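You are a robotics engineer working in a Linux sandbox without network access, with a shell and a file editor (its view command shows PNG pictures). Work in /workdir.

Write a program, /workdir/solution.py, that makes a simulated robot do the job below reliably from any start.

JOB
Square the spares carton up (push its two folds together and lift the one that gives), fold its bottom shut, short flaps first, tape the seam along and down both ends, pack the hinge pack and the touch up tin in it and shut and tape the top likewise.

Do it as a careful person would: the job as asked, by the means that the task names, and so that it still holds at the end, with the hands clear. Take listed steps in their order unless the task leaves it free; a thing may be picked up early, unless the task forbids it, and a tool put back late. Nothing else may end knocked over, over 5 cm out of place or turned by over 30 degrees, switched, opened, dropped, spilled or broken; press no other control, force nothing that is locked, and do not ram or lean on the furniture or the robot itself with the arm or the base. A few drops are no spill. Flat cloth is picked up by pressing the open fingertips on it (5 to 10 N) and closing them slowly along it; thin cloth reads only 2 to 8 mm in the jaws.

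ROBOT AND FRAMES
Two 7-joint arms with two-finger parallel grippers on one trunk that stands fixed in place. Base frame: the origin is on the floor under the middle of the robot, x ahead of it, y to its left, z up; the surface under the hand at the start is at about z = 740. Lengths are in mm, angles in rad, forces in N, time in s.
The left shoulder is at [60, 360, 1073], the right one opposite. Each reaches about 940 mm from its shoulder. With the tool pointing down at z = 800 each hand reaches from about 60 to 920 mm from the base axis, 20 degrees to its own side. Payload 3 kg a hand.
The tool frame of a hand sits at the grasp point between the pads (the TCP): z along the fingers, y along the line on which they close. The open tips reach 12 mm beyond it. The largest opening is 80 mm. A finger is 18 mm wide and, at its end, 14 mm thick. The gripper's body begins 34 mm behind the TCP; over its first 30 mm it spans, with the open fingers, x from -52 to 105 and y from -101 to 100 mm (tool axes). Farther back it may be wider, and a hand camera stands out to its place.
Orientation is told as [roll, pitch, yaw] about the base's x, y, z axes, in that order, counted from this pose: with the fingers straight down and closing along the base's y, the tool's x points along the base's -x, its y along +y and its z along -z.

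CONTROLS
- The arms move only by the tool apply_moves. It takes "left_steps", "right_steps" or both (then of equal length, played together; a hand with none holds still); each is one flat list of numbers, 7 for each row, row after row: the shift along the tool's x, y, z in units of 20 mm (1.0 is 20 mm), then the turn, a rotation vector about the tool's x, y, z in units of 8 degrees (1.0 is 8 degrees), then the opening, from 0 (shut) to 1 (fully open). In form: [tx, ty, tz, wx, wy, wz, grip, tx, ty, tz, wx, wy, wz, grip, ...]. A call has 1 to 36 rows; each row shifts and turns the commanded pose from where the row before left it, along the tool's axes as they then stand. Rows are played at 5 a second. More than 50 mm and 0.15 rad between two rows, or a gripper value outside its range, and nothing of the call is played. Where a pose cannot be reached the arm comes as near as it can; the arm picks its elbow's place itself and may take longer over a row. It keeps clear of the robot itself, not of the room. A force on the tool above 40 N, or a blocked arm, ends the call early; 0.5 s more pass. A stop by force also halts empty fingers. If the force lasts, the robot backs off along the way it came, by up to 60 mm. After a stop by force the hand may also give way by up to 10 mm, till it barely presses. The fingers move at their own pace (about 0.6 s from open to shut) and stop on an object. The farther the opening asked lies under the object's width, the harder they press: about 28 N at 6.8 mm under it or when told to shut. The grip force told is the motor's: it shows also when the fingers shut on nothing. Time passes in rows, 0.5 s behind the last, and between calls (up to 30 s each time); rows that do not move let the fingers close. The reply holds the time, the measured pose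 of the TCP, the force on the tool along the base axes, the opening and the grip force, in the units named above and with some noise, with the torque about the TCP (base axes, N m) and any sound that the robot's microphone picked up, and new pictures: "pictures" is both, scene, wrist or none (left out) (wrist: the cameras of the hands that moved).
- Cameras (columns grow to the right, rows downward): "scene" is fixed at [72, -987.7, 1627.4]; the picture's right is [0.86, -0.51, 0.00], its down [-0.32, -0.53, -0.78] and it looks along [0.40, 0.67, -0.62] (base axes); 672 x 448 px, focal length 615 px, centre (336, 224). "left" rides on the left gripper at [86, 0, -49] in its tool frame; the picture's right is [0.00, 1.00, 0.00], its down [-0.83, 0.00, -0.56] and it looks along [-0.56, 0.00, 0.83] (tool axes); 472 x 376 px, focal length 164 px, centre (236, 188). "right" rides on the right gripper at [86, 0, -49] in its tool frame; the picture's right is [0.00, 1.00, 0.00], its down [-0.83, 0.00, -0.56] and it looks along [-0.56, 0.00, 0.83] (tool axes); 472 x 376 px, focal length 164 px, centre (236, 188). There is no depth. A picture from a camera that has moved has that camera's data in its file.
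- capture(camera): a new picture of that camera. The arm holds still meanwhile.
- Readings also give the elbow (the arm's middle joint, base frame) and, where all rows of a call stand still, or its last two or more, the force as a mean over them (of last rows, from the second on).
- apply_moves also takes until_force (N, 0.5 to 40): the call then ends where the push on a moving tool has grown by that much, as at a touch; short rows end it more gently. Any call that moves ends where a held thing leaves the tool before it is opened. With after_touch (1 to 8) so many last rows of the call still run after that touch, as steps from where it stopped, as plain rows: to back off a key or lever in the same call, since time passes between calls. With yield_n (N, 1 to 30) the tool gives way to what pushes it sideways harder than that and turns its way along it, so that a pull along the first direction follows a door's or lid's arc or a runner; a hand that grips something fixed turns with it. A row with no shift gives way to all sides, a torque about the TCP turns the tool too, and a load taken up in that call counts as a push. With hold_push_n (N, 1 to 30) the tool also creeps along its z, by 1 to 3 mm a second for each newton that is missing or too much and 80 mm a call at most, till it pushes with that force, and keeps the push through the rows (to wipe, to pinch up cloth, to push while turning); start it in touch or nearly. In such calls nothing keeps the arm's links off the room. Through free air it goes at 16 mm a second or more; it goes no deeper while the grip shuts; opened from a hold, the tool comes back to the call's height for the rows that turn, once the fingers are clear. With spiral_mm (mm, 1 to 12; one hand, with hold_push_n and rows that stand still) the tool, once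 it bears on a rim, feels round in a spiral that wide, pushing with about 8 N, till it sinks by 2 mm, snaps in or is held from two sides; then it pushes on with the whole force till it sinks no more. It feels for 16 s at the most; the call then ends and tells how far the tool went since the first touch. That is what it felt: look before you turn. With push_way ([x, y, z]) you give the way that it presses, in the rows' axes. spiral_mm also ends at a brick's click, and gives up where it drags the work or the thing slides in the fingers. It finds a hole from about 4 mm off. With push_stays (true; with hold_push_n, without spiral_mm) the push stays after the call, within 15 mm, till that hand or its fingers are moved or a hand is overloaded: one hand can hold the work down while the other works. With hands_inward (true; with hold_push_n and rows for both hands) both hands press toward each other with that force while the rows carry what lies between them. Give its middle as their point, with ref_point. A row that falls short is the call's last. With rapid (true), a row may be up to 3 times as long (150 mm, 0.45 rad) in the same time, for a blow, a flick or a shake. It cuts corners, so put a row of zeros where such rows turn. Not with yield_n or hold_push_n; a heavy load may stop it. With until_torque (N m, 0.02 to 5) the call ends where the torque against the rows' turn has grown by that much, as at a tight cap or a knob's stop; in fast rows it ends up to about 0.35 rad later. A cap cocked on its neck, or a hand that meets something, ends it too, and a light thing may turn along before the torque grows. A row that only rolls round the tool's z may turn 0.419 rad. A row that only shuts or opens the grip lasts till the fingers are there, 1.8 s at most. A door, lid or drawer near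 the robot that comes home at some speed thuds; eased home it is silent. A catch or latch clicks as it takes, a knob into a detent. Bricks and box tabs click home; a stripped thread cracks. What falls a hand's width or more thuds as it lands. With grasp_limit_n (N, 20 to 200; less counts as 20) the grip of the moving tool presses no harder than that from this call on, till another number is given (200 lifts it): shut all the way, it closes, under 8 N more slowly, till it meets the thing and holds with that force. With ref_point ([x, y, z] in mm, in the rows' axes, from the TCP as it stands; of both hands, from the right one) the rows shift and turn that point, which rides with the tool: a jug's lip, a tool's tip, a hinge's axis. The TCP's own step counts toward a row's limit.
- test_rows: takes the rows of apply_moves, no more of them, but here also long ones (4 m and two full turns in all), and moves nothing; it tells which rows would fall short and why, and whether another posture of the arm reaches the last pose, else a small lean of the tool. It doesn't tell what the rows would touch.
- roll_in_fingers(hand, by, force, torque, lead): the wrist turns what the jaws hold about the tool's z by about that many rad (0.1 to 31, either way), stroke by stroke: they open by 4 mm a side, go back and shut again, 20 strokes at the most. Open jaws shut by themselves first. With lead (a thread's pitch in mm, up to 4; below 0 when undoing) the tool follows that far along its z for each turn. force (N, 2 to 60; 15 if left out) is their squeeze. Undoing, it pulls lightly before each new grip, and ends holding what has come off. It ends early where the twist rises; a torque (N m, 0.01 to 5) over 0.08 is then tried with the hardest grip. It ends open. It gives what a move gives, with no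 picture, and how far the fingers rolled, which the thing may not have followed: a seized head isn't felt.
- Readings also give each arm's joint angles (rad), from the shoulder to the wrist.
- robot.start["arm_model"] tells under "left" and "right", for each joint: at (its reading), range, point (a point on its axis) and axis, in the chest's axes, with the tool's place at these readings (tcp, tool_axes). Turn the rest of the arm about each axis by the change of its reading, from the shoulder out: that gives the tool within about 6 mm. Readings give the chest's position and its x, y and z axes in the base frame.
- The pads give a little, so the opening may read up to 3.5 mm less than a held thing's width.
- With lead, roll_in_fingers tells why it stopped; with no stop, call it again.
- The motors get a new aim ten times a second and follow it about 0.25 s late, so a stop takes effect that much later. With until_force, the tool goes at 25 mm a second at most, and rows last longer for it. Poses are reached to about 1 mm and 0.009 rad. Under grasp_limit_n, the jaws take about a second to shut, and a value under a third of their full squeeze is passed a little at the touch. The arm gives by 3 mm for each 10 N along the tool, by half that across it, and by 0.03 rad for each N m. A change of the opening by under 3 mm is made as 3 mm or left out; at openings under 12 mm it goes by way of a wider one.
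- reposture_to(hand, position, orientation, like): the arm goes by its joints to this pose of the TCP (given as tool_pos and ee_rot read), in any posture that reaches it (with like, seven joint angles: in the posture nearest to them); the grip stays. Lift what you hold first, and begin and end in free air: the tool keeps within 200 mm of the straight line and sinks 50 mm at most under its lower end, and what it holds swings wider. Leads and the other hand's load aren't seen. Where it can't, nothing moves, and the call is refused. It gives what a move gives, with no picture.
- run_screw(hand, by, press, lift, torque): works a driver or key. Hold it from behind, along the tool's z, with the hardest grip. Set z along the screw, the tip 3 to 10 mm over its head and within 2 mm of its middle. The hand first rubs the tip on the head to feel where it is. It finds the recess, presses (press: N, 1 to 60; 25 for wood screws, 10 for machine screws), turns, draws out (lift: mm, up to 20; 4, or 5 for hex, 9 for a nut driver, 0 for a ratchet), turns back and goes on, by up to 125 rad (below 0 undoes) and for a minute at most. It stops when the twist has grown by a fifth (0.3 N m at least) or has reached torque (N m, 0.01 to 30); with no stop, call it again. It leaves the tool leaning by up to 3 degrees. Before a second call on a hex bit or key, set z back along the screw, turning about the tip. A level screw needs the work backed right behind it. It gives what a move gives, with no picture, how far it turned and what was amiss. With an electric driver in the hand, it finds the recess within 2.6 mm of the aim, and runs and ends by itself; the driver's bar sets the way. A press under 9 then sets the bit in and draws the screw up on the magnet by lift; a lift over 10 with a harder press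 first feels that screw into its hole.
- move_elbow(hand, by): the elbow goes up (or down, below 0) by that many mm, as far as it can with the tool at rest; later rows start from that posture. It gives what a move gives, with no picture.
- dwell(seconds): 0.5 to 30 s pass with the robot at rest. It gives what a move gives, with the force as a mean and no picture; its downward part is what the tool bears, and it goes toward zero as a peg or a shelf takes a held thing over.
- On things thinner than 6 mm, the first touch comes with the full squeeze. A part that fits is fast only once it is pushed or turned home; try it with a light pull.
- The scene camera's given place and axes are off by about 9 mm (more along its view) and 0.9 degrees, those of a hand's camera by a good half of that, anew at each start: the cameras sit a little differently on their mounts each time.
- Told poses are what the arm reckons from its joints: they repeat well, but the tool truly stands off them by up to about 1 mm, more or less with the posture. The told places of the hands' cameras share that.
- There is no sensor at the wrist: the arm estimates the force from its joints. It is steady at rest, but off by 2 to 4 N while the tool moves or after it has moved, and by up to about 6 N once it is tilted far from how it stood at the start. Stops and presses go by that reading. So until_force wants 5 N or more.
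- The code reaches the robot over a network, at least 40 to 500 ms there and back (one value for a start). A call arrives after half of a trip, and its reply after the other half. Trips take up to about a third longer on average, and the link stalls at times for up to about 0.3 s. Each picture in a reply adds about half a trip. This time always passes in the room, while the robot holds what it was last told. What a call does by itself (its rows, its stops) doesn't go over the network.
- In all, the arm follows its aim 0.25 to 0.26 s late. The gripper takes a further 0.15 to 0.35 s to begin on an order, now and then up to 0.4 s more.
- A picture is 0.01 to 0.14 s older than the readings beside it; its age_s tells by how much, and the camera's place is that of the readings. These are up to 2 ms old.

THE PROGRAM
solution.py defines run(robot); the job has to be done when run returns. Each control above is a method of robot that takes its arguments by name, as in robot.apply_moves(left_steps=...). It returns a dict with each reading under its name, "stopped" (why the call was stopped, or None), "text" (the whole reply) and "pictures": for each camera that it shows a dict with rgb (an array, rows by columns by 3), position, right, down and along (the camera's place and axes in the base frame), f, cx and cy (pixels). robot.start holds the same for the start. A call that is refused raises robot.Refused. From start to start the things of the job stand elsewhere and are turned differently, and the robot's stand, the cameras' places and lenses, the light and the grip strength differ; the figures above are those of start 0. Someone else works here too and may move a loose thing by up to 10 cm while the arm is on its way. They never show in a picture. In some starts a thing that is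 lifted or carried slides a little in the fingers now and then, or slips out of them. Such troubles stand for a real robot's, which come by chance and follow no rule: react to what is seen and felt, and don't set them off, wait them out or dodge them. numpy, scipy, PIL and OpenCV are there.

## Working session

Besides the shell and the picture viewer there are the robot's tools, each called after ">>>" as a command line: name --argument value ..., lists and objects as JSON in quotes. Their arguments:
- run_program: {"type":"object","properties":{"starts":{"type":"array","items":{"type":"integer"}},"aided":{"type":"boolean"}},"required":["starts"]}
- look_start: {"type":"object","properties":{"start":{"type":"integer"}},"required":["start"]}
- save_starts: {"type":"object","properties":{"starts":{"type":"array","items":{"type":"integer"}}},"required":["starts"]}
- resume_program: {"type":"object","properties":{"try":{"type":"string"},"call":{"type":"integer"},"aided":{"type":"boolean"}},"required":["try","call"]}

Start 0 reads:
clock: 0.0
left_tool_pos: [520.8, 139.9, 1072.7]
left_ee_rot: [0.0, 0.0, 0.002]
left_wrist_force: [0.0, 0.0, 0.0]
left_ft_torque: [0.0, 0.0, 0.0]
left_gripper_width: 79.9
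left_grasp_force: 0.1
left_joint angles: [0.36, -0.108, 0.084, 2.192, 0.01, 1.059, 0.438]
left_elbow: [101.9, 337.0, 1396.0]
right_tool_pos: [497.0, -345.2, 1054.3]
right_ee_rot: [0.0, 0.0, 0.0]
right_wrist_force: [0.0, 0.0, 0.0]
right_ft_torque: [0.0, 0.0, 0.0]
right_gripper_width: 79.9
right_grasp_force: 0.0
right_joint angles: [0.026, -0.312, 0.007, 2.454, 0.002, 1.0, 0.031]
right_elbow: [41.0, -360.1, 1398.8]
chest position: [0.1, 0.1, 1072.9]
chest axes: [[1.0, 0.0004, 0.0], [-0.0004, 1.0, 0.0], [0.0, 0.0, 1.0]]
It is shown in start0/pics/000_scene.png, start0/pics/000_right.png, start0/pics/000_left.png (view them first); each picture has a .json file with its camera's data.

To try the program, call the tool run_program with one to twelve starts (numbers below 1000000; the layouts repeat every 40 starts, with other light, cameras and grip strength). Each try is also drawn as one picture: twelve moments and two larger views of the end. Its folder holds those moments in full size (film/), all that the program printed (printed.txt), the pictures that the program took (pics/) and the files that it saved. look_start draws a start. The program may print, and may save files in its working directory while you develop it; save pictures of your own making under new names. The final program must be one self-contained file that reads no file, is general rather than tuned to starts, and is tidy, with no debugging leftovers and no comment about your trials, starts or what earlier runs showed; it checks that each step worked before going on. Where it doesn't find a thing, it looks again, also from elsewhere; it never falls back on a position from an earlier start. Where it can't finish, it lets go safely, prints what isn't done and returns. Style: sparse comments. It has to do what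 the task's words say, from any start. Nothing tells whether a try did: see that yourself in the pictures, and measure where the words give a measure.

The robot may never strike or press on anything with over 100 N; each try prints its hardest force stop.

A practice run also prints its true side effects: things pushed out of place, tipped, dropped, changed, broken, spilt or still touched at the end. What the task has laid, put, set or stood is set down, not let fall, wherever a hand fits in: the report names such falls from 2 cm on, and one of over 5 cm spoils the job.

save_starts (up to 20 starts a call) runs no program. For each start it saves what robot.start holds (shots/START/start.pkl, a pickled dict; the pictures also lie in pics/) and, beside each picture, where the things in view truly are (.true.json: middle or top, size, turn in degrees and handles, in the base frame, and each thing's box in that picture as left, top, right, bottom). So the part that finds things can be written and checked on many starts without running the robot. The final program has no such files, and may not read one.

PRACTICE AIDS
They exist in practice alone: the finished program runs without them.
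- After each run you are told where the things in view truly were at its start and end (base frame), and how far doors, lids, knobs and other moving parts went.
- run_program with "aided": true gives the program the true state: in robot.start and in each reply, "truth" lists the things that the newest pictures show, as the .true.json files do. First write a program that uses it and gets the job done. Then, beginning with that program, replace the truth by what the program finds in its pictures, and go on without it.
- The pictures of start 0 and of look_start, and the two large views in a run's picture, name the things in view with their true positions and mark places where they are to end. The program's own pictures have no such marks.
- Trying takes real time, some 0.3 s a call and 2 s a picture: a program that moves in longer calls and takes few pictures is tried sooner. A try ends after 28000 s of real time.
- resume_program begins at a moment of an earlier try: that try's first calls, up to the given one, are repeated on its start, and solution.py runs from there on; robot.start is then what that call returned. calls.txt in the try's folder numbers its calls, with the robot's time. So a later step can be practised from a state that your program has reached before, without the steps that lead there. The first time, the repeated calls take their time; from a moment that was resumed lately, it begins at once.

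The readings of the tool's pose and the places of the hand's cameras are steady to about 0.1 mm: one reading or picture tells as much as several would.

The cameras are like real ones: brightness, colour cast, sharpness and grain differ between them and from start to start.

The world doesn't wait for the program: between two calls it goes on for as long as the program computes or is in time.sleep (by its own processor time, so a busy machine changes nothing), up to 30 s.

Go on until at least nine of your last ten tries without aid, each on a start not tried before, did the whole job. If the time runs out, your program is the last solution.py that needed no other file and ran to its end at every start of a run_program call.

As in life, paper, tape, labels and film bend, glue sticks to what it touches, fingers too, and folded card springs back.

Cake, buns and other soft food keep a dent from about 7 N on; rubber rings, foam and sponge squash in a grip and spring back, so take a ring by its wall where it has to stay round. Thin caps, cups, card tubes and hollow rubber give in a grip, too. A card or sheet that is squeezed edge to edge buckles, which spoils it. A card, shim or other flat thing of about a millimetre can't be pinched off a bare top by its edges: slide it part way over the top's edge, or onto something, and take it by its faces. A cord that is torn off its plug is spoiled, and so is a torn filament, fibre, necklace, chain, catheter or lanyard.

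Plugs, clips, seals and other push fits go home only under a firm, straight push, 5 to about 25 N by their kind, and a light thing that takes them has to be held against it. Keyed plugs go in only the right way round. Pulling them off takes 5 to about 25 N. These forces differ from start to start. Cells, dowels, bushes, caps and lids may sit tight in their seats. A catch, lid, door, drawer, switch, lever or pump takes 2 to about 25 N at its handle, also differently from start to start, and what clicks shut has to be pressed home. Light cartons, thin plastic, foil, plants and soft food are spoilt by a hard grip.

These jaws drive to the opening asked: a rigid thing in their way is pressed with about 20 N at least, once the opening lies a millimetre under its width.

```bash
cd /workdir; ls -laR . | head -50; cat start0/pics/*.json; nproc; free -g; python3 -V
```

```text
.:
total 16
drwxr-xr-x  4 agent agent 4096 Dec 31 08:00 .
drwxr-xr-x 22 root  root  4096 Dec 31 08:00 ..
drwxr-xr-x  2 agent agent 4096 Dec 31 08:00 pics
drwxr-xr-x  3 agent agent 4096 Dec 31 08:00 start0

./pics:
total 8
drwxr-xr-x 2 agent agent 4096 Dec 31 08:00 .
drwxr-xr-x 4 agent agent 4096 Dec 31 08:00 ..

./start0:
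total 12
drwxr-xr-x 3 agent agent 4096 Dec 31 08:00 .
drwxr-xr-x 4 agent agent 4096 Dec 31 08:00 ..
drwxr-xr-x 2 agent agent 4096 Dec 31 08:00 pics

./start0/pics:
total 1112
drwxr-xr-x 2 agent agent   4096 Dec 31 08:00 .
drwxr-xr-x 3 agent agent   4096 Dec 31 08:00 ..
-rw-r--r-- 1 agent agent    193 Jan  1  1970 000_left.json
-rw-r--r-- 1 agent agent 293969 Jan  1  1970 000_left.png
-rw-r--r-- 1 agent agent    193 Jan  1  1970 000_right.json
-rw-r--r-- 1 agent agent 289539 Jan  1  1970 000_right.png
-rw-r--r-- 1 agent agent    194 Jan  1  1970 000_scene.json
-rw-r--r-- 1 agent agent 528975 Jan  1  1970 000_scene.png
{"position": [434.8, 140.1, 1121.9], "right": [-0.0004, 1.0, 0.0004], "down": [0.8277, 0.0001, 0.5612], "along": [0.5612, 0.0005, -0.8277], "f": 164.5, "cx": 236.0, "cy": 188.0, "age_s": 0.025}{"position": [409.5, -345.1, 1103.7], "right": [-0.0001, 1.0, 0.0002], "down": [0.8271, -0.0001, 0.562], "along": [0.562, 0.0002, -0.8271], "f": 164.5, "cx": 236.0, "cy": 188.0, "age_s": 0.046}{"position": [72.0, -987.7, 1627.4], "right": [0.8592, -0.5117, 0.0], "down": [-0.3178, -0.5337, -0.7837], "along": [0.401, 0.6733, -0.6212], "f": 615.4, "cx": 336.0, "cy": 224.0, "age_s": 0.12}2
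               total        used        free      shared  buff/cache   available
Mem:               3           0           3           0           0           3
Swap:              0           0           0
Python 3.13.15
```

View /workdir/start0/pics/000_scene.png

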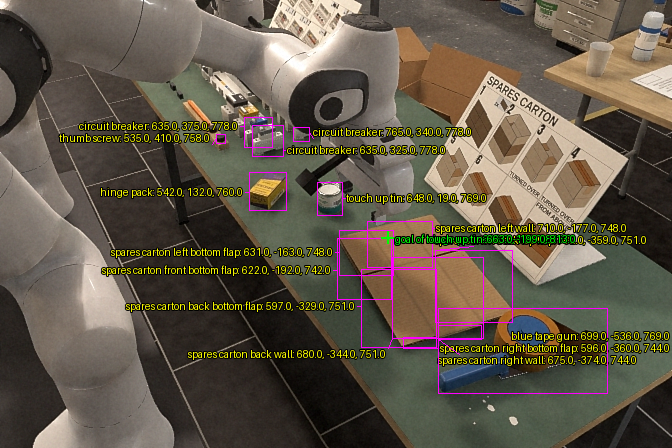

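View /workdir/start0/pics/000_right.png

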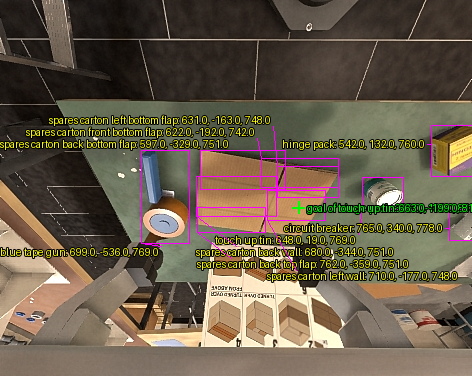

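View /workdir/start0/pics/000_left.png

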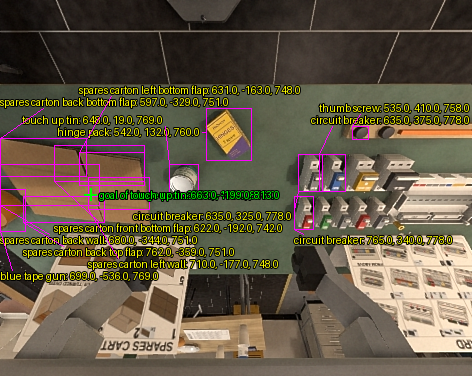

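>>> save_starts --starts '[0,1,2,3,4,5,6,7,8,9,10,11,12,13,14,15,16,17,18,19]'

```text
shots/0: start.pkl, pics/000_scene.true.json, pics/000_right.true.json, pics/000_left.true.json
shots/1: start.pkl, pics/000_scene.true.json, pics/000_right.true.json, pics/000_left.true.json
shots/2: start.pkl, pics/000_scene.true.json, pics/000_right.true.json, pics/000_left.true.json
shots/3: start.pkl, pics/000_scene.true.json, pics/000_right.true.json, pics/000_left.true.json
shots/4: start.pkl, pics/000_scene.true.json, pics/000_right.true.json, pics/000_left.true.json
shots/5: start.pkl, pics/000_scene.true.json, pics/000_right.true.json, pics/000_left.true.json
shots/6: start.pkl, pics/000_scene.true.json, pics/000_right.true.json, pics/000_left.true.json
shots/7: start.pkl, pics/000_scene.true.json, pics/000_right.true.json, pics/000_left.true.json
shots/8: start.pkl, pics/000_scene.true.json, pics/000_right.true.json, pics/000_left.true.json
shots/9: start.pkl, pics/000_scene.true.json, pics/000_right.true.json, pics/000_left.true.json
shots/10: start.pkl, pics/000_scene.true.json, pics/000_right.true.json, pics/000_left.true.json
shots/11: start.pkl, pics/000_scene.true.json, pics/000_right.true.json, pics/000_left.true.json
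shots/12: start.pkl, pics/000_scene.true.json, pics/000_right.true.json, pics/000_left.true.json
shots/13: start.pkl, pics/000_scene.true.json, pics/000_right.true.json, pics/000_left.true.json
shots/14: start.pkl, pics/000_scene.true.json, pics/000_right.true.json, pics/000_left.true.json
shots/15: start.pkl, pics/000_scene.true.json, pics/000_right.true.json, pics/000_left.true.json
shots/16: start.pkl, pics/000_scene.true.json, pics/000_right.true.json, pics/000_left.true.json
shots/17: start.pkl, pics/000_scene.true.json, pics/000_right.true.json, pics/000_left.true.json
shots/18: start.pkl, pics/000_scene.true.json, pics/000_right.true.json, pics/000_left.true.json
shots/19: start.pkl, pics/000_scene.true.json, pics/000_right.true.json, pics/000_left.true.json
```

```bash
cd /workdir; ls -R shots | head -30; cat shots/0/pics/*scene*.true.json
```

```text
shots:
0
1
10
11
12
13
14
15
16
17
18
19
2
3
4
5
6
7
8
9

shots/0:
pics
start.pkl

shots/0/pics:
000_left.json
000_left.png
000_left.true.json
{"time_s": 0.0, "things": [{"name": "hinge pack", "centre": [542.0, 132.0, 760.0], "size": [50.0, 90.0, 40.0], "yaw": 125.0, "tilt": 0, "foot_top_z": [740.0, 780.0], "box": [249, 172, 286, 210]}, {"name": "spares carton inside", "top": [663.0, -199.0, 813.0], "size": [188.0, 128.0], "yaw": -100.0}, {"name": "touch up tin", "centre": [648.0, 19.0, 769.0], "size": [56.0, 56.0, 58.0], "yaw": -95.0, "tilt": 0, "foot_top_z": [740.0, 798.0], "box": [317, 182, 342, 215]}, {"name": "spares carton back bottom flap", "centre": [597.0, -329.0, 751.0], "handles": [[565.0, -356.0, 751.0]], "moves": "turns", "axis": [-0.18, -0.98, 0.0], "pivot": [632.0, -336.0, 751.0], "now": 0.0, "shut_open": [90.0, 0.0], "box": [361, 269, 436, 347]}, {"name": "spares carton right bottom flap", "centre":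 [596.0, -360.0, 744.0], "handles": [[573.0, -333.0, 743.0]], "moves": "turns", "axis": [0.18, 0.98, -0.03], "pivot": [631.0, -366.0, 744.0], "now": -0.0, "shut_open": [90.0, 0.0], "box": [403, 337, 436, 348]}, {"name": "spares carton back wall", "centre": [680.0, -344.0, 751.0], "moves": "turns", "axis": [-0.98, 0.18, 0.0], "pivot": [662.0, -442.0, 749.0], "now": 178.0, "shut_open": [90.0, 0.0], "box": [392, 257, 483, 338]}, {"name": "spares carton right wall", "centre": [675.0, -374.0, 744.0], "moves": "turns", "axis": [-0.98, 0.18, 0.0], "pivot": [687.0, -305.0, 743.0], "now": 2.0, "shut_open": [90.0, 0.0], "box": [438, 325, 481, 339]}, {"name": "spares carton front bottom flap", "centre": [622.0, -192.0, 742.0], "handles": [[601.0, -155.0, 742.0]], "moves": "turns", "axis": [0.18, 0.98, 0.0], "pivot": [657.0, -198.0, 742.0], "now": 0.0, "shut_open": [90.0, 0.0], "box": [337, 238, 391, 299]}, {"name": "circuit breaker", "centre": [635.0, 325.0, 778.0], "size": [18.0, 82.0, 75.0], "yaw": -90.0, "tilt": 0, "foot_top_z": [740.0, 815.0], "box": [252, 125, 283, 156]}, {"name": "spares carton left bottom flap", "centre": [631.0, -163.0, 748.0], "handles": [[600.0, -180.0, 749.0]], "moves": "turns", "axis": [-0.18, -0.98, 0.03], "pivot": [666.0, -169.0, 748.0], "now": 0.0, "shut_open": [90.0, 0.0], "box": [339, 230, 393, 275]}, {"name": "circuit breaker", "centre": [635.0, 375.0, 778.0], "size": [18.0, 82.0, 75.0], "yaw": -90.0, "tilt": 0, "foot_top_z": [740.0, 815.0], "box": [244, 117, 272, 147]}, {"name": "spares carton back top flap", "centre": [762.0, -359.0, 751.0], "handles": [[789.0, -363.0, 751.0]], "moves": "turns", "axis": [0.18, 0.98, 0.0], "pivot": [727.0, -352.0, 751.0], "now": 0.0, "shut_open": [90.0, 0.0], "box": [435, 250, 512, 322]}, {"name": "spares carton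 left wall", "centre": [710.0, -177.0, 748.0], "moves": "turns", "axis": [-0.98, 0.18, 0.0], "pivot": [697.0, -246.0, 749.0], "now": 2.0, "shut_open": [90.0, 0.0], "box": [367, 221, 432, 267]}, {"name": "thumb screw", "centre": [535.0, 410.0, 758.0], "size": [24.0, 24.0, 28.0], "yaw": -90.0, "tilt": 0, "foot_top_z": [744.0, 772.0], "box": [216, 134, 225, 143]}, {"name": "blue tape gun", "centre": [699.0, -536.0, 769.0], "size": [307.0, 125.0, 58.0], "yaw": -9.0, "tilt": 0, "foot_top_z": [740.0, 798.0], "handles": [[604.0, -539.0, 769.0]], "box": [438, 308, 607, 393]}, {"name": "circuit breaker", "centre": [765.0, 340.0, 778.0], "size": [18.0, 82.0, 75.0], "yaw": -90.0, "tilt": 0, "foot_top_z": [740.0, 815.0], "box": [293, 127, 309, 141]}]}
```

>>> save_starts --starts '[20,21,22,23,24,25,26,27,28,29,30,31,32,33,34,35,36,37,38,39]'

```text
shots/20: start.pkl, pics/000_scene.true.json, pics/000_right.true.json, pics/000_left.true.json
shots/21: start.pkl, pics/000_scene.true.json, pics/000_right.true.json, pics/000_left.true.json
shots/22: start.pkl, pics/000_scene.true.json, pics/000_right.true.json, pics/000_left.true.json
shots/23: start.pkl, pics/000_scene.true.json, pics/000_right.true.json, pics/000_left.true.json
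shots/24: start.pkl, pics/000_scene.true.json, pics/000_right.true.json, pics/000_left.true.json
shots/25: start.pkl, pics/000_scene.true.json, pics/000_right.true.json, pics/000_left.true.json
shots/26: start.pkl, pics/000_scene.true.json, pics/000_right.true.json, pics/000_left.true.json
shots/27: start.pkl, pics/000_scene.true.json, pics/000_right.true.json, pics/000_left.true.json
shots/28: start.pkl, pics/000_scene.true.json, pics/000_right.true.json, pics/000_left.true.json
shots/29: start.pkl, pics/000_scene.true.json, pics/000_right.true.json, pics/000_left.true.json
shots/30: start.pkl, pics/000_scene.true.json, pics/000_right.true.json, pics/000_left.true.json
shots/31: start.pkl, pics/000_scene.true.json, pics/000_right.true.json, pics/000_left.true.json
shots/32: start.pkl, pics/000_scene.true.json, pics/000_right.true.json, pics/000_left.true.json
shots/33: start.pkl, pics/000_scene.true.json, pics/000_right.true.json, pics/000_left.true.json
shots/34: start.pkl, pics/000_scene.true.json, pics/000_right.true.json, pics/000_left.true.json
shots/35: start.pkl, pics/000_scene.true.json, pics/000_right.true.json, pics/000_left.true.json
shots/36: start.pkl, pics/000_scene.true.json, pics/000_right.true.json, pics/000_left.true.json
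shots/37: start.pkl, pics/000_scene.true.json, pics/000_right.true.json, pics/000_left.true.json
shots/38: start.pkl, pics/000_scene.true.json, pics/000_right.true.json, pics/000_left.true.json
shots/39: start.pkl, pics/000_scene.true.json, pics/000_right.true.json, pics/000_left.true.json
```

```bash
cd /workdir; python3 -c "
import json,pickle
for s in range(20):
    seen={}
    for c in ['scene','left','right']:
        for t in json.load(open(f'shots/{s}/pics/000_{c}.true.json'))['things']:
            seen.setdefault(t['name']+str(t.get('centre')),t)
    print('---',s)
    for k,t in sorted(seen.items()):
        if 'flap' in k and s>0: continue
        t=dict(t); t.pop('box',None)
        if s>2 and not any(w in k for w in ['carton','tin','hinge pack','tape']): 
            print(t['name'],t.get('centre'),end='; '); continue
        print(t)
d=pickle.load(open('shots/0/start.pkl','rb'))
print({k:v for k,v in d.items() if k!='pictures'})
" | cut -c1-3500 | head -150
```

```text
--- 0
{'name': 'blue tape gun', 'centre': [699.0, -536.0, 769.0], 'size': [307.0, 125.0, 58.0], 'yaw': -9.0, 'tilt': 0, 'foot_top_z': [740.0, 798.0], 'handles': [[604.0, -539.0, 769.0]]}
{'name': 'circuit breaker', 'centre': [635.0, 325.0, 778.0], 'size': [18.0, 82.0, 75.0], 'yaw': -90.0, 'tilt': 0, 'foot_top_z': [740.0, 815.0]}
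{'name': 'circuit breaker', 'centre': [635.0, 375.0, 778.0], 'size': [18.0, 82.0, 75.0], 'yaw': -90.0, 'tilt': 0, 'foot_top_z': [740.0, 815.0]}
{'name': 'circuit breaker', 'centre': [765.0, 340.0, 778.0], 'size': [18.0, 82.0, 75.0], 'yaw': -90.0, 'tilt': 0, 'foot_top_z': [740.0, 815.0]}
{'name': 'hinge pack', 'centre': [542.0, 132.0, 760.0], 'size': [50.0, 90.0, 40.0], 'yaw': 125.0, 'tilt': 0, 'foot_top_z': [740.0, 780.0]}
{'name': 'spares carton back bottom flap', 'centre': [597.0, -329.0, 751.0], 'handles': [[565.0, -356.0, 751.0]], 'moves': 'turns', 'axis': [-0.18, -0.98, 0.0], 'pivot': [632.0, -336.0, 751.0], 'now': 0.0, 'shut_open': [90.0, 0.0]}
{'name': 'spares carton back top flap', 'centre': [762.0, -359.0, 751.0], 'handles': [[789.0, -363.0, 751.0]], 'moves': 'turns', 'axis': [0.18, 0.98, 0.0], 'pivot': [727.0, -352.0, 751.0], 'now': 0.0, 'shut_open': [90.0, 0.0]}
{'name': 'spares carton back wall', 'centre': [680.0, -344.0, 751.0], 'moves': 'turns', 'axis': [-0.98, 0.18, 0.0], 'pivot': [662.0, -442.0, 749.0], 'now': 178.0, 'shut_open': [90.0, 0.0]}
{'name': 'spares carton front bottom flap', 'centre': [622.0, -192.0, 742.0], 'handles': [[601.0, -155.0, 742.0]], 'moves': 'turns', 'axis': [0.18, 0.98, 0.0], 'pivot': [657.0, -198.0, 742.0], 'now': 0.0, 'shut_open': [90.0, 0.0]}
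{'name': 'spares carton inside', 'top': [663.0, -199.0, 813.0], 'size': [188.0, 128.0], 'yaw': -100.0}
{'name': 'spares carton left bottom flap', 'centre': [631.0, -163.0, 748.0], 'handles': [[600.0, -180.0, 749.0]], 'moves': 'turns', 'axis': [-0.18, -0.98, 0.03], 'pivot': [666.0, -169.0, 748.0], 'now': 0.0, 'shut_open': [90.0, 0.0]}
{'name': 'spares carton left wall', 'centre': [710.0, -177.0, 748.0], 'moves': 'turns', 'axis': [-0.98, 0.18, 0.0], 'pivot': [697.0, -246.0, 749.0], 'now': 2.0, 'shut_open': [90.0, 0.0]}
{'name': 'spares carton right bottom flap', 'centre': [596.0, -360.0, 744.0], 'handles': [[573.0, -333.0, 743.0]], 'moves': 'turns', 'axis': [0.18, 0.98, -0.03], 'pivot': [631.0, -366.0, 744.0], 'now': -0.0, 'shut_open': [90.0, 0.0]}
{'name': 'spares carton right wall', 'centre': [675.0, -374.0, 744.0], 'moves': 'turns', 'axis': [-0.98, 0.18, 0.0], 'pivot': [687.0, -305.0, 743.0], 'now': 2.0, 'shut_open': [90.0, 0.0]}
{'name': 'thumb screw', 'centre': [535.0, 410.0, 758.0], 'size': [24.0, 24.0, 28.0], 'yaw': -90.0, 'tilt': 0, 'foot_top_z': [744.0, 772.0]}
{'name': 'touch up tin', 'centre': [648.0, 19.0, 769.0], 'size': [56.0, 56.0, 58.0], 'yaw': -95.0, 'tilt': 0, 'foot_top_z': [740.0, 798.0]}
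--- 1
{'name': 'circuit breaker', 'centre': [685.0, 475.0, 778.0], 'size': [18.0, 82.0, 75.0], 'yaw': -90.0, 'tilt': 0, 'foot_top_z': [740.0, 815.0]}
{'name': 'hinge pack', 'centre': [796.0, 145.0, 760.0], 'size': [50.0, 90.0, 40.0], 'yaw': 98.0, 'tilt': 0, 'foot_top_z': [740.0, 780.0]}
{'name': 'spares carton back wall', 'centre': [654.0, -161.0, 751.0], 'moves': 'turns', 'axis': [-1.0, -0.02, 0.0], 'pivot': [655.0, -261.0, 749.0], 'now': 178.0, 'shut_open': [90.0, 0.0]}
{'name': 'spares carton inside', 'top': [609.0, -22.0, 813.0], 'size': [188.0, 128.0], 'yaw': -89.0}
{'name': 'spares carton left wall', 'centre': [650.0, 9.0, 748.0], 'moves': 'turns', 'axis': [-1.0, -0.02, 0.0], 'pivot': [652.0, -61.0, 749.0], 'now': 2.0, 'shut_open': [90.0, 0.0]}
{'name': 'spares carton right wall', 'centre': [654.0, -191.0, 744.0], 'moves': 'turns', 'axis': [-1.0, -0.02, 0.0], 'pivot': [653.0, -121.0, 743.0], 'now': 2.0, 'shut_open': [90.0, 0.0]}
{'name': 'spares carton', 'centre': [651.0, -21.0, 742.0], 'size': [200.0, 96.0, 4.0], 'yaw': -89.0, 'tilt': 0, 'foot_top_z': [740.0, 743.0]}
{'name': 'touch up tin', 'centre': [677.0, 226.0, 769.0], 'size': [56.0, 56.0, 58.0], 'yaw': -126.0, 'tilt': 0, 'foot_top_z': [740.0, 798.0]}
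--- 2
{'name': 'blue tape gun', 'centre': [720.0, -330.0, 769.0], 'size': [307.0, 125.0, 58.0], 'yaw': 15.0, 'tilt': 0, 'foot_top_z': [740.0, 798.0], 'handles': [[634.0, -371.0, 769.0]]}
{'name': 'circuit breaker', 'centre': [685.0, 475.0, 778.0], 'size': [18.0, 82.0, 75.0], 'yaw': -90.0, 'tilt': 0, 'foot_top_z': [740.0, 815.0]}
{'name': 'circuit breaker', 'centre': [685.0, 525.0, 778.0], 'size': [18.0, 82.0, 75.0], 'yaw': -90.0, 'tilt': 0, 'foot_top_z': [740.0, 815.0]}
{'name': 'hinge pack', 'centre': [657.0, 223.0, 760.0], 'size': [50.0, 90.0, 40.0], 'yaw': -174.0, 'tilt': 0, 'foot_top_z': [740.0, 780.0]}
{'name': 'spares carton back wall', 'centre': [634.0, -150.0, 751.0], 'moves': 'turns', 'axis': [-1.0, 0.09, 0.0], 'pivot': [625.0, -249.0, 749.0], 'now': 178.0, 'shut_open': [90.0, 0.0]}
{'name': 'spares carton inside', 'top': [604.0, -7.0, 813.0], 'size': [188.0, 128.0], 'yaw': -95.0}
{'name': 'spares carton left wall', 'centre': [649.0, 20.0, 748.0], 'moves': 'turns', 'axis': [-1.0, 0.09, 0.0], 'pivot': [643.0, -50.0, 749.0], 'now': 2.0, 'shut_open': [90.0, 0.0]}
{'name': 'spares carton', 'centre': [646.0, -10.0, 742.0], 'size': [200.0, 96.0, 4.0], 'yaw': -95.0, 'tilt': 0, 'foot_top_z': [740.0, 743.0]}
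{'name': 'thumb screw', 'centre': [585.0, 560.0, 758.0], 'size': [24.0, 24.0, 28.0], 'yaw': -90.0, 'tilt': 0, 'foot_top_z': [744.0, 772.0]}
{'name': 'touch up tin', 'centre': [865.0, 252.0, 769.0], 'size': [56.0, 56.0, 58.0], 'yaw': -124.0, 'tilt': 0, 'foot_top_z': [740.0, 798.0]}
--- 3
{'name': 'blue tape gun', 'centre': [739.0, -382.0, 769.0], 'size': [307.0, 125.0, 58.0], 'yaw': 1.0, 'tilt': 0, 'foot_top_z': [740.0, 798.0], 'handles': [[646.0, -400.0, 769.0]]}
circuit breaker [635.0, 475.0, 778.0]; circuit breaker [635.0, 525.0, 778.0]; {'name': 'hinge pack', 'centre': [571.0, 284.0, 760.0], 'size': [50.0, 90.0, 40.0], 'yaw': 95.0, 'tilt': 0, 'foot_top_z': [740.0, 780.0]}
{'name': 'spares carton back wall', 'centre': [627.0, -178.0, 751.0], 'moves': 'turns', 'axis': [-0.81, 0.58, 0.0], 'pivot': [569.0, -260.0, 749.0], 'now': 178.0, 'shut_open': [90.0, 0.0]}
{'name': 'spares carton inside', 'top': [674.0, -40.0, 813.0], 'size': [188.0, 128.0], 'yaw': -125.0}
{'name': 'spares carton left wall', 'centre': [726.0, -40.0, 748.0], 'moves': 'turns', 'axis': [-0.81, 0.58, 0.0], 'pivot': [685.0, -97.0, 749.0], 'now': 2.0, 'shut_open': [90.0, 0.0]}
thumb screw [535.0, 560.0, 758.0]; {'name': 'touch up tin', 'centre': [755.0, 282.0, 769.0], 'size': [56.0, 56.0, 58.0], 'yaw': 49.0, 'tilt': 0, 'foot_top_z': [740.0, 798.0]}
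--- 4
circuit breaker [685.0, 425.0, 778.0]; circuit breaker [685.0, 475.0, 778.0]; circuit breaker [815.0, 440.0, 778.0]; fault current switch [685.0, 540.0, 778.0]; {'name': 'hinge pack', 'centre': [835.0, 118.0, 760.0], 'size': [50.0, 90.0, 40.0], 'yaw': -2.0, 'tilt': 0, 'foot_top_z': [740.0, 780.0]}
{'name': 'spares carton back wall', 'centre': [641.0, -161.0, 751.0], 'moves': 'turns', 'axis': [-0.95, 0.33, 0.0], 'pivot': [608.0, -255.0, 749.0], 'now': 178.0, 'shut_open': [90.0, 0.0]}
{'name': 'spares carton inside', 'top': [646.0, -15.0, 813.0], 'size': [188.0, 128.0], 'yaw': -109.0}
{'name': 'spares carton left wall', 'centre': [696.0, 0.0, 748.0], 'moves': 'turns', 'axis': [-0.95, 0.33, 0.0], 'pivot': [673.0, -66.0, 749.0], 'now': 2.0, 'shut_open': [90.0, 0.0]}
{'name': 'spares carton', 'centre': [686.0, -29.0, 742.0], 'size': [200.0, 96.0, 4.0], 'yaw': -109.0, 'tilt': 0, 'foot_top_z': [740.0, 743.0]}
thumb screw [585.0, 510.0, 758.0]; {'name': 'touch up tin', 'centre': [831.0, 266.0, 769.0], 'size': [56.0, 56.0, 58.0], 'yaw': -73.0, 'tilt': 0, 'foot_top_z': [740.0, 798.0]}
--- 5
circuit breaker [635.0, 325.0, 778.0]; circuit breaker [635.0, 375.0, 778.0]; circuit breaker [765.0, 340.0, 778.0]; fault current switch [635.0, 440.0, 778.0]; {'name': 'hinge pack', 'centre': [585.0, 74.0, 760.0], 'size': [50.0, 90.0, 40.0], 'yaw': 128.0, 'tilt': 0, 'foot_top_z': [740.0, 780.0]}
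{'name': 'spares carton back wall', 'centre': [583.0, -280.0, 751.0], 'moves': 'turns', 'axis': [-0.84, 0.54, 0.0], 'pivot': [529.0, -364.0, 749.0], 'now': 178.0, 'shut_open': [90.0, 0.0]}
{'name': 'spares carton inside', 'top': [623.0, -140.0, 813.0], 'size': [188.0, 128.0], 'yaw': -123.0}
{'name': 'spares carton right wall', 'centre': [567.0, -306.0, 744.0], 'moves': 'turns', 'axis': [-0.84, 0.54, 0.0], 'pivot': [604.0, -247.0, 743.0], 'now': 2.0, 'shut_open': [90.0, 0.0]}
thumb screw [535.0, 410.0, 758.0]; {'name': 'touch up tin', 'centre': [775.0, 103.0, 769.0], 'size': [56.0, 56.0, 58.0], 'yaw': 118.0, 'tilt': 0, 'foot_top_z': [740.0, 798.0]}
--- 6
{'name': 'blue tape gun', 'centre': [711.0, -331.0, 769.0], 'size': [307.0, 125.0, 58.0], 'yaw': -5.0, 'tilt': 0, 'foot_top_z': [740.0, 798.0], 'handles': [[617.0, -340.0, 769.0]]}
circuit breaker [685.0, 525.0, 778.0]; circuit breaker [685.0, 575.0, 778.0]; circuit breaker [815.0, 540.0, 778.0]; {'name': 'hinge pack', 'centre': [704.0, 212.0, 760.0], 'size': [50.0, 90.0, 40.0], 'yaw': -70.0, 'tilt': 0, 'foot_top_z': [740.0, 780.0]}
{'name': 'spares carton back wall', 'centre': [661.0, -95.0, 751.0], 'moves': 'turns', 'axis': [-1.0, 0.08, 0.0], 'pivot': [653.0, -194.0, 749.0], 'now': 178.0, 'shut_open': [90.0, 0.0]}
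{'name': 'spares carton inside', 'top': [631.0, 48.0, 813.0], 'size': [188.0, 128.0], 'yaw': -95.0}
{'name': 'spares carton left wall', 'centre': [675.0, 75.0, 748.0], 'moves': 'turns', 'axis': [-1.0, 0.08, 0.0], 'pivot': [669.0, 5.0, 749.0], 'now': 2.0, 'shut_open': [90.0, 0.0]}
{'name': 'spares carton', 'centre': [673.0, 45.0, 742.0], 'size': [200.0, 96.0, 4.0], 'yaw': -95.0, 'tilt': 0, 'foot_top_z': [740.0, 743.0]}
thumb screw [585.0, 610.0, 758.0]; {'name': 'touch up tin', 'centre': [844.0, 286.0, 769.0], 'size': [56.0, 56.0, 58.0], 'yaw': -85.0, 'tilt': 0, 'foot_top_z': [740.0, 798.0]}
--- 7
{'name': 'blue tape gun', 'centre': [708.0, -473.0, 769.0], 'size': [307.0, 125.0, 58.0], 'yaw': 36.0, 'tilt': 0, 'foot_top_z': [740.0, 798.0], 'handles': [[643.0, -542.0, 769.0]]}
circuit breaker [635.0, 325.0, 778.0]; circuit breaker [635.0, 375.0, 778.0]; circuit breaker [765.0, 340.0, 778.0]; circuit breaker [765.0, 390.0, 778.0]; fault current switch [635.0, 440.0, 778.0]; {'name': 'hinge pack', 'centre': [697.0, 140.0, 760.0], 'size': [50.0, 90.0, 40.0], 'yaw': -84.0, 'tilt': 0, 'foot_top_z': [740.0, 780.0]}
{'name': 'spares carton back wall', 'centre': [740.0, -209.0, 751.0], 'moves': 'turns', 'axis': [-0.64, -0.77, 0.0], 'pivot': [817.0, -273.0, 749.0], 'now': 178.0, 'shut_open': [90.0, 0.0]}
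{'name': 'spares carton inside', 'top': [605.0, -153.0, 813.0], 'size': [188.0, 128.0], 'yaw': -39.0}
{'name': 'spares carton left wall', 'centre': [609.0, -101.0, 748.0], 'moves': 'turns', 'axis': [-0.64, -0.77, 0.0], 'pivot': [663.0, -146.0, 749.0], 'now': 2.0, 'shut_open': [90.0, 0.0]}
{'name': 'spares carton', 'centre': [632.0, -120.0, 742.0], 'size': [200.0, 96.0, 4.0], 'yaw': -39.0, 'tilt': 0, 'foot_top_z': [740.0, 743.0]}
thumb screw [535.0, 410.0, 758.0]; {'name': 'touch up tin', 'centre': [524.0, 161.0, 769.0], 'size': [56.0, 56.0, 58.0], 'yaw': 96.0, 'tilt': 0, 'foot_top_z': [740.0, 798.0]}
--- 8
{'name': 'blue tape gun', 'centre': [655.0, -437.0, 769.0], 'size': [307.0, 125.0, 58.0], 'yaw': 9.0, 'tilt': 0, 'foot_top_z': [740.0, 798.0], 'handles': [[565.0, -468.0, 769.0]]}
circuit breaker [635.0, 375.0, 778.0]; circuit breaker [635.0, 425.0, 778.0]; circuit breaker [765.0, 390.0, 778.0]; circuit breaker [765.0, 440.0, 778.0]; {'name': 'hinge pack', 'centre': [612.0, 112.0, 760.0], 'size': [50.0, 90.0, 40.0], 'yaw': 103.0, 'tilt': 0, 'foot_top_z': [740.0, 780.0]}
{'name': 'spares carton back wall', 'centre': [629.0, -190.0, 751.0], 'moves': 'turns', 'axis': [-0.97, -0.25, 0.0], 'pivot': [654.0, -287.0, 749.0], 'now': 178.0, 'shut_open': [90.0, 0.0]}
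{'name': 'spares carton inside', 'top': [554.0, -65.0, 813.0], 'size': [188.0, 128.0], 'yaw': -76.0}
{'name': 'spares carton left wall', 'centre': [587.0, -25.0, 748.0], 'moves': 'turns', 'axis': [-0.97, -0.25, 0.0], 'pivot': [604.0, -93.0, 749.0], 'now': 2.0, 'shut_open': [90.0, 0.0]}
{'name': 'spares carton', 'centre': [594.0, -54.0, 742.0], 'size': [200.0, 96.0, 4.0], 'yaw': -76.0, 'tilt': 0, 'foot_top_z': [740.0, 743.0]}
{'name': 'touch up tin', 'centre': [763.0, 53.0, 769.0], 'size': [56.0, 56.0, 58.0], 'yaw': 48.0, 'tilt': 0, 'foot_top_z': [740.0, 798.0]}
--- 9
{'name': 'blue tape gun', 'centre': [748.0, -417.0, 769.0], 'size': [307.0, 125.0, 58.0], 'yaw': 24.0, 'tilt': 0, 'foot_top_z': [740.0, 798.0], 'handles': [[670.0, -472.0, 769.0]]}
circuit breaker [685.0, 375.0, 778.0]; circuit breaker [685.0, 425.0, 778.0]; {'name': 'hinge pack', 'centre': [678.0, 72.0, 760.0], 'size': [50.0, 90.0, 40.0], 'yaw': 81.0, 'tilt': 0, 'foot_top_z': [740.0, 780.0]}
{'name': 'spares carton back wall', 'centre': [738.0, -231.0, 751.0], 'moves': 'turns', 'axis': [-0.99, -0.17, 0.0], 'pivot': [755.0, -329.0, 749.0], 'now': 178.0, 'shut_open': [90.0, 0.0]}
{'name': 'spares carton inside', 'top': [673.0, -100.0, 813.0], 'size': [188.0, 128.0], 'yaw': -80.0}
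{'name': 'spares carton left wall', 'centre': [709.0, -63.0, 748.0], 'moves': 'turns', 'axis': [-0.99, -0.17, 0.0], 'pivot': [721.0, -132.0, 749.0], 'now': 2.0, 'shut_open': [90.0, 0.0]}
thumb screw [585.0, 460.0, 758.0]; {'name': 'touch up tin', 'centre': [588.0, 174.0, 769.0], 'size': [56.0, 56.0, 58.0], 'yaw': 8.0, 'tilt': 0, 'foot_top_z': [740.0, 798.0]}
--- 10
circuit breaker [735.0, 375.0, 778.0]; circuit breaker [735.0, 425.0, 778.0]; circuit breaker [865.0, 390.0, 778.0]; {'name': 'hinge pack', 'centre': [672.0, 24.0, 760.0], 'size': [50.0, 90.0, 40.0], 'yaw': 120.0, 'tilt': 0, 'foot_top_z': [740.0, 780.0]}
{'name': 'spares carton back wall', 'centre': [701.0, -280.0, 751.0], 'moves': 'turns', 'axis': [-0.93, 0.37, 0.0], 'pivot': [664.0, -373.0, 749.0], 'now': 178.0, 'shut_open': [90.0, 0.0]}
{'name': 'spares carton inside', 'top': [714.0, -134.0, 813.0], 'size': [188.0, 128.0], 'yaw': -112.0}
{'name': 'spares carton left wall', 'centre': [764.0, -122.0, 748.0], 'moves': 'turns', 'axis': [-0.93, 0.37, 0.0], 'pivot': [738.0, -187.0, 749.0], 'now': 2.0, 'shut_open': [90.0, 0.0]}
{'name': 'spares carton right wall', 'centre': [690.0, -308.0, 744.0], 'moves': 'turns', 'axis': [-0.93, 0.37, 0.0], 'pivot': [716.0, -243.0, 743.0], 'now': 2.0, 'shut_open': [90.0, 0.0]}
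thumb screw [635.0, 460.0, 758.0]; {'name': 'touch up tin', 'centre': [806.0, 73.0, 769.0], 'size': [56.0, 56.0, 58.0], 'yaw': 52.0, 'tilt': 0, 'foot_top_z': [740.0, 798.0]}
--- 11
{'name': 'blue tape gun', 'centre': [672.0, -491.0, 769.0], 'size': [307.0, 125.0, 58.0], 'yaw': 18.0, 'tilt': 0, 'foot_top_z': [740.0, 798.0], 'handles': [[589.0, -536.0, 769.0]]}
circuit breaker [635.0, 325.0, 778.0]; circuit breaker [635.0, 375.0, 778.0]; {'name': 'hinge pack', 'centre': [677.0, 12.0, 760.0], 'size': [50.0, 90.0, 40.0], 'yaw': -94.0, 'tilt': 0, 'foot_top_z': [740.0, 780.0]}
{'name': 'spares carton back wall', 'centre': [694.0, -235.0, 751.0], 'moves': 'turns', 'axis': [-0.68, -0.73, 0.0], 'pivot': [767.0, -304.0, 749.0], 'now': 178.0, 'shut_open': [90.0, 0.0]}
{'name': 'spares carton inside', 'top': [563.0, -170.0, 813.0], 'size': [188.0, 128.0], 'yaw': -43.0}
{'name': 'spares carton left wall', 'centre': [570.0, -119.0, 748.0], 'moves': 'turns', 'axis': [-0.68, -0.73, 0.0], 'pivot': [621.0, -167.0, 749.0], 'now': 2.0, 'shut_open': [90.0, 0.0]}
{'name': 'spares carton', 'centre': [592.0, -140.0, 742.0], 'size': [200.0, 96.0, 4.0], 'yaw': -43.0, 'tilt': 0, 'foot_top_z': [740.0, 743.0]}
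thumb screw [535.0, 410.0, 758.0]; {'name': 'touch up tin', 'centre': [699.0, 124.0, 769.0], 'size': [56.0, 56.0, 58.0], 'yaw': -26.0, 'tilt': 0, 'foot_top_z': [740.0, 798.0]}
--- 12
{'name': 'blue tape gun', 'centre': [685.0, -446.0, 769.0], 'size': [307.0, 125.0, 58.0], 'yaw': 25.0, 'tilt': 0, 'foot_top_z': [740.0, 798.0], 'handles': [[607.0, -501.0, 769.0]]}
circuit breaker [635.0, 425.0, 778.0]; circuit breaker [635.0, 475.0, 778.0]; circuit breaker [765.0, 440.0, 778.0]; fault current switch [635.0, 540.0, 778.0]; {'name': 'hinge pack', 'centre': [552.0, 205.0, 760.0], 'size': [50.0, 90.0, 40.0], 'yaw': -53.0, 'tilt': 0, 'foot_top_z': [740.0, 780.0]}
{'name': 'spares carton back wall', 'centre': [738.0, -118.0, 751.0], 'moves': 'turns', 'axis': [-0.96, -0.27, 0.0], 'pivot': [765.0, -215.0, 749.0], 'now': 178.0, 'shut_open': [90.0, 0.0]}
{'name': 'spares carton inside', 'top': [660.0, 5.0, 813.0], 'size': [188.0, 128.0], 'yaw': -74.0}
{'name': 'spares carton left wall', 'centre': [692.0, 45.0, 748.0], 'moves': 'turns', 'axis': [-0.96, -0.27, 0.0], 'pivot': [711.0, -22.0, 749.0], 'now': 2.0, 'shut_open': [90.0, 0.0]}
{'name': 'spares carton', 'centre': [700.0, 16.0, 742.0], 'size': [200.0, 96.0, 4.0], 'yaw': -74.0, 'tilt': 0, 'foot_top_z': [740.0, 743.0]}
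thumb screw [535.0, 510.0, 758.0]; {'name': 'touch up tin', 'centre': [678.0, 185.0, 769.0], 'size': [56.0, 56.0, 58.0], 'yaw': -151.0, 'tilt': 0, 'foot_top_z': [740.0, 798.0]}
--- 13
circuit breaker [635.0, 425.0, 778.0]; circuit breaker [635.0, 475.0, 778.0]; {'name': 'hinge pack', 'centre': [657.0, 220.0, 760.0], 'size': [50.0, 90.0, 40.0], 'yaw': 41.0, 'tilt': 0, 'foot_top_z': [740.0, 780.0]}
{'name': 'spares carton back wall', 'centre': [641.0, -198.0, 751.0], 'moves': 'turns', 'axis': [-0.84, 0.54, 0.0], 'pivot': [588.0, -283.0, 749.0], 'now': 178.0, 'shut_open': [90.0, 0.0]}
{'name': 'spares carton inside', 'top': [681.0, -58.0, 813.0], 'size': [188.0, 128.0], 'yaw': -122.0}
{'name': 'spares carton left wall', 'centre': [732.0, -55.0, 748.0], 'moves': 'turns', 'axis': [-0.84, 0.54, 0.0], 'pivot': [695.0, -114.0, 749.0], 'now': 2.0, 'shut_open': [90.0, 0.0]}
{'name': 'spares carton right wall', 'centre': [625.0, -224.0, 744.0], 'moves': 'turns', 'axis': [-0.84, 0.54, 0.0], 'pivot': [663.0, -165.0, 743.0], 'now': 2.0, 'shut_open': [90.0, 0.0]}
thumb screw [535.0, 510.0, 758.0]; {'name': 'touch up tin', 'centre': [724.0, 112.0, 769.0], 'size': [56.0, 56.0, 58.0], 'yaw': -8.0, 'tilt': 0, 'foot_top_z': [740.0, 798.0]}
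--- 14
circuit breaker [635.0, 325.0, 778.0]; circuit breaker [635.0, 375.0, 778.0]; circuit breaker [765.0, 340.0, 778.0]; {'name': 'hinge pack', 'centre': [579.0, 133.0, 760.0], 'size': [50.0, 90.0, 40.0], 'yaw': -162.0, 'tilt': 0, 'foot_top_z': [740.0, 780.0]}
{'name': 'spares carton back wall', 'centre': [697.0, -285.0, 751.0], 'moves': 'turns', 'axis': [-0.85, -0.53, 0.0], 'pivot': [751.0, -370.0, 749.0], 'now': 178.0, 'shut_open': [90.0, 0.0]}
{'name': 'spares carton inside', 'top': [587.0, -189.0, 813.0], 'size': [188.0, 128.0], 'yaw': -58.0}
{'name': 'spares carton left wall', 'centre': [607.0, -141.0, 748.0], 'moves': 'turns', 'axis': [-0.85, -0.53, 0.0], 'pivot': [644.0, -201.0, 749.0], 'now': 2.0, 'shut_open': [90.0, 0.0]}
{'name': 'spares carton right wall', 'centre': [714.0, -311.0, 744.0], 'moves': 'turns', 'axis': [-0.85, -0.53, 0.0], 'pivot': [676.0, -251.0, 743.0], 'now': 2.0, 'shut_open': [90.0, 0.0]}
{'name': 'spares carton', 'centre': [623.0, -167.0, 742.0], 'size': [200.0, 96.0, 4.0], 'yaw': -58.0, 'tilt': 0, 'foot_top_z': [740.0, 743.0]}
thumb screw [535.0, 410.0, 758.0]; {'name': 'touch up tin', 'centre': [727.0, 44.0, 769.0], 'size': [56.0, 56.0, 58.0], 'yaw': 157.0, 'tilt': 0, 'foot_top_z': [740.0, 798.0]}
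--- 15
{'name': 'blue tape gun', 'centre': [709.0, -546.0, 769.0], 'size': [307.0, 125.0, 58.0], 'yaw': 10.0, 'tilt': 0, 'foot_top_z': [740.0, 798.0], 'handles': [[620.0, -579.0, 769.0]]}
circuit breaker [685.0, 325.0, 778.0]; circuit breaker [685.0, 375.0, 778.0]; circuit breaker [815.0, 340.0, 778.0]; fault current switch [685.0, 440.0, 778.0]; {'name': 'hinge pack', 'centre': [864.0, -17.0, 760.0], 'size': [50.0, 90.0, 40.0], 'yaw': -100.0, 'tilt': 0, 'foot_top_z': [740.0, 780.0]}
{'name': 'spares carton back wall', 'centre': [700.0, -300.0, 751.0], 'moves': 'turns', 'axis': [-1.0, 0.0, 0.0], 'pivot': [700.0, -400.0, 749.0], 'now': 178.0, 'shut_open': [90.0, 0.0]}
{'name': 'spares carton inside', 'top': [658.0, -160.0, 813.0], 'size': [188.0, 128.0], 'yaw': -90.0}
{'name': 'spares carton left wall', 'centre': [700.0, -130.0, 748.0], 'moves': 'turns', 'axis': [-1.0, 0.0, 0.0], 'pivot': [700.0, -200.0, 749.0], 'now': 2.0, 'shut_open': [90.0, 0.0]}
{'name': 'spares carton', 'centre': [700.0, -160.0, 742.0], 'size': [200.0, 96.0, 4.0], 'yaw': -90.0, 'tilt': 0, 'foot_top_z': [740.0, 743.0]}
thumb screw [585.0, 410.0, 758.0]; {'name': 'touch up tin', 'centre': [692.0, 83.0, 769.0], 'size': [56.0, 56.0, 58.0], 'yaw': -20.0, 'tilt': 0, 'foot_top_z': [740.0, 798.0]}
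--- 16
{'name': 'blue tape gun', 'centre': [757.0, -392.0, 769.0], 'size': [307.0, 125.0, 58.0], 'yaw': 25.0, 'tilt': 0, 'foot_top_z': [740.0, 798.0], 'handles': [[680.0, -448.0, 769.0]]}
circuit breaker [685.0, 425.0, 778.0]; circuit breaker [685.0, 475.0, 778.0]; circuit breaker [815.0, 440.0, 778.0]; circuit breaker [815.0, 490.0, 778.0]; fault current switch [685.0, 540.0, 778.0]; {'name': 'hinge pack', 'centre': [729.0, 234.0, 760.0], 'size': [50.0, 90.0, 40.0], 'yaw': 157.0, 'tilt': 0, 'foot_top_z': [740.0, 780.0]}
{'name': 'spares carton back wall', 'centre': [627.0, -5.0, 751.0], 'moves': 'turns', 'axis': [0.09, 1.0, 0.0], 'pivot': [527.0, 5.0, 749.0], 'now': 178.0, 'shut_open': [90.0, 0.0]}
{'name': 'spares carton inside', 'top': [770.0, 24.0, 813.0], 'size': [188.0, 128.0], 'yaw': 175.0}
{'name': 'spares carton left wall', 'centre': [796.0, -21.0, 748.0], 'moves': 'turns', 'axis': [0.09, 1.0, 0.0], 'pivot': [726.0, -14.0, 749.0], 'now': 2.0, 'shut_open': [90.0, 0.0]}
thumb screw [585.0, 510.0, 758.0]; {'name': 'touch up tin', 'centre': [827.0, 143.0, 769.0], 'size': [56.0, 56.0, 58.0], 'yaw': 117.0, 'tilt': 0, 'foot_top_z': [740.0, 798.0]}
--- 17
circuit breaker [735.0, 375.0, 778.0]; circuit breaker [735.0, 425.0, 778.0]; circuit breaker [865.0, 390.0, 778.0]; fault current switch [735.0, 490.0, 778.0]; {'name': 'hinge pack', 'centre': [838.0, 65.0, 760.0], 'size': [50.0, 90.0, 40.0], 'yaw': 23.0, 'tilt': 0, 'foot_top_z': [740.0, 780.0]}
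{'name': 'spares carton back wall', 'centre': [685.0, -293.0, 751.0], 'moves': 'turns', 'axis': [-0.89, 0.46, 0.0], 'pivot': [640.0, -382.0, 749.0], 'now': 178.0, 'shut_open': [90.0, 0.0]}
{'name': 'spares carton inside', 'top': [712.0, -149.0, 813.0], 'size': [188.0, 128.0], 'yaw': -117.0}
{'name': 'spares carton left wall', 'centre': [763.0, -142.0, 748.0], 'moves': 'turns', 'axis': [-0.89, 0.46, 0.0], 'pivot': [731.0, -204.0, 749.0], 'now': 2.0, 'shut_open': [90.0, 0.0]}
{'name': 'spares carton right wall', 'centre': [672.0, -320.0, 744.0], 'moves': 'turns', 'axis': [-0.89, 0.46, 0.0], 'pivot': [704.0, -257.0, 743.0], 'now': 2.0, 'shut_open': [90.0, 0.0]}
{'name': 'spares carton', 'centre': [749.0, -168.0, 742.0], 'size': [200.0, 96.0, 4.0], 'yaw': -117.0, 'tilt': 0, 'foot_top_z': [740.0, 743.0]}
thumb screw [635.0, 460.0, 758.0]; {'name': 'touch up tin', 'centre': [819.0, 204.0, 769.0], 'size': [56.0, 56.0, 58.0], 'yaw': -36.0, 'tilt': 0, 'foot_top_z': [740.0, 798.0]}
--- 18
```

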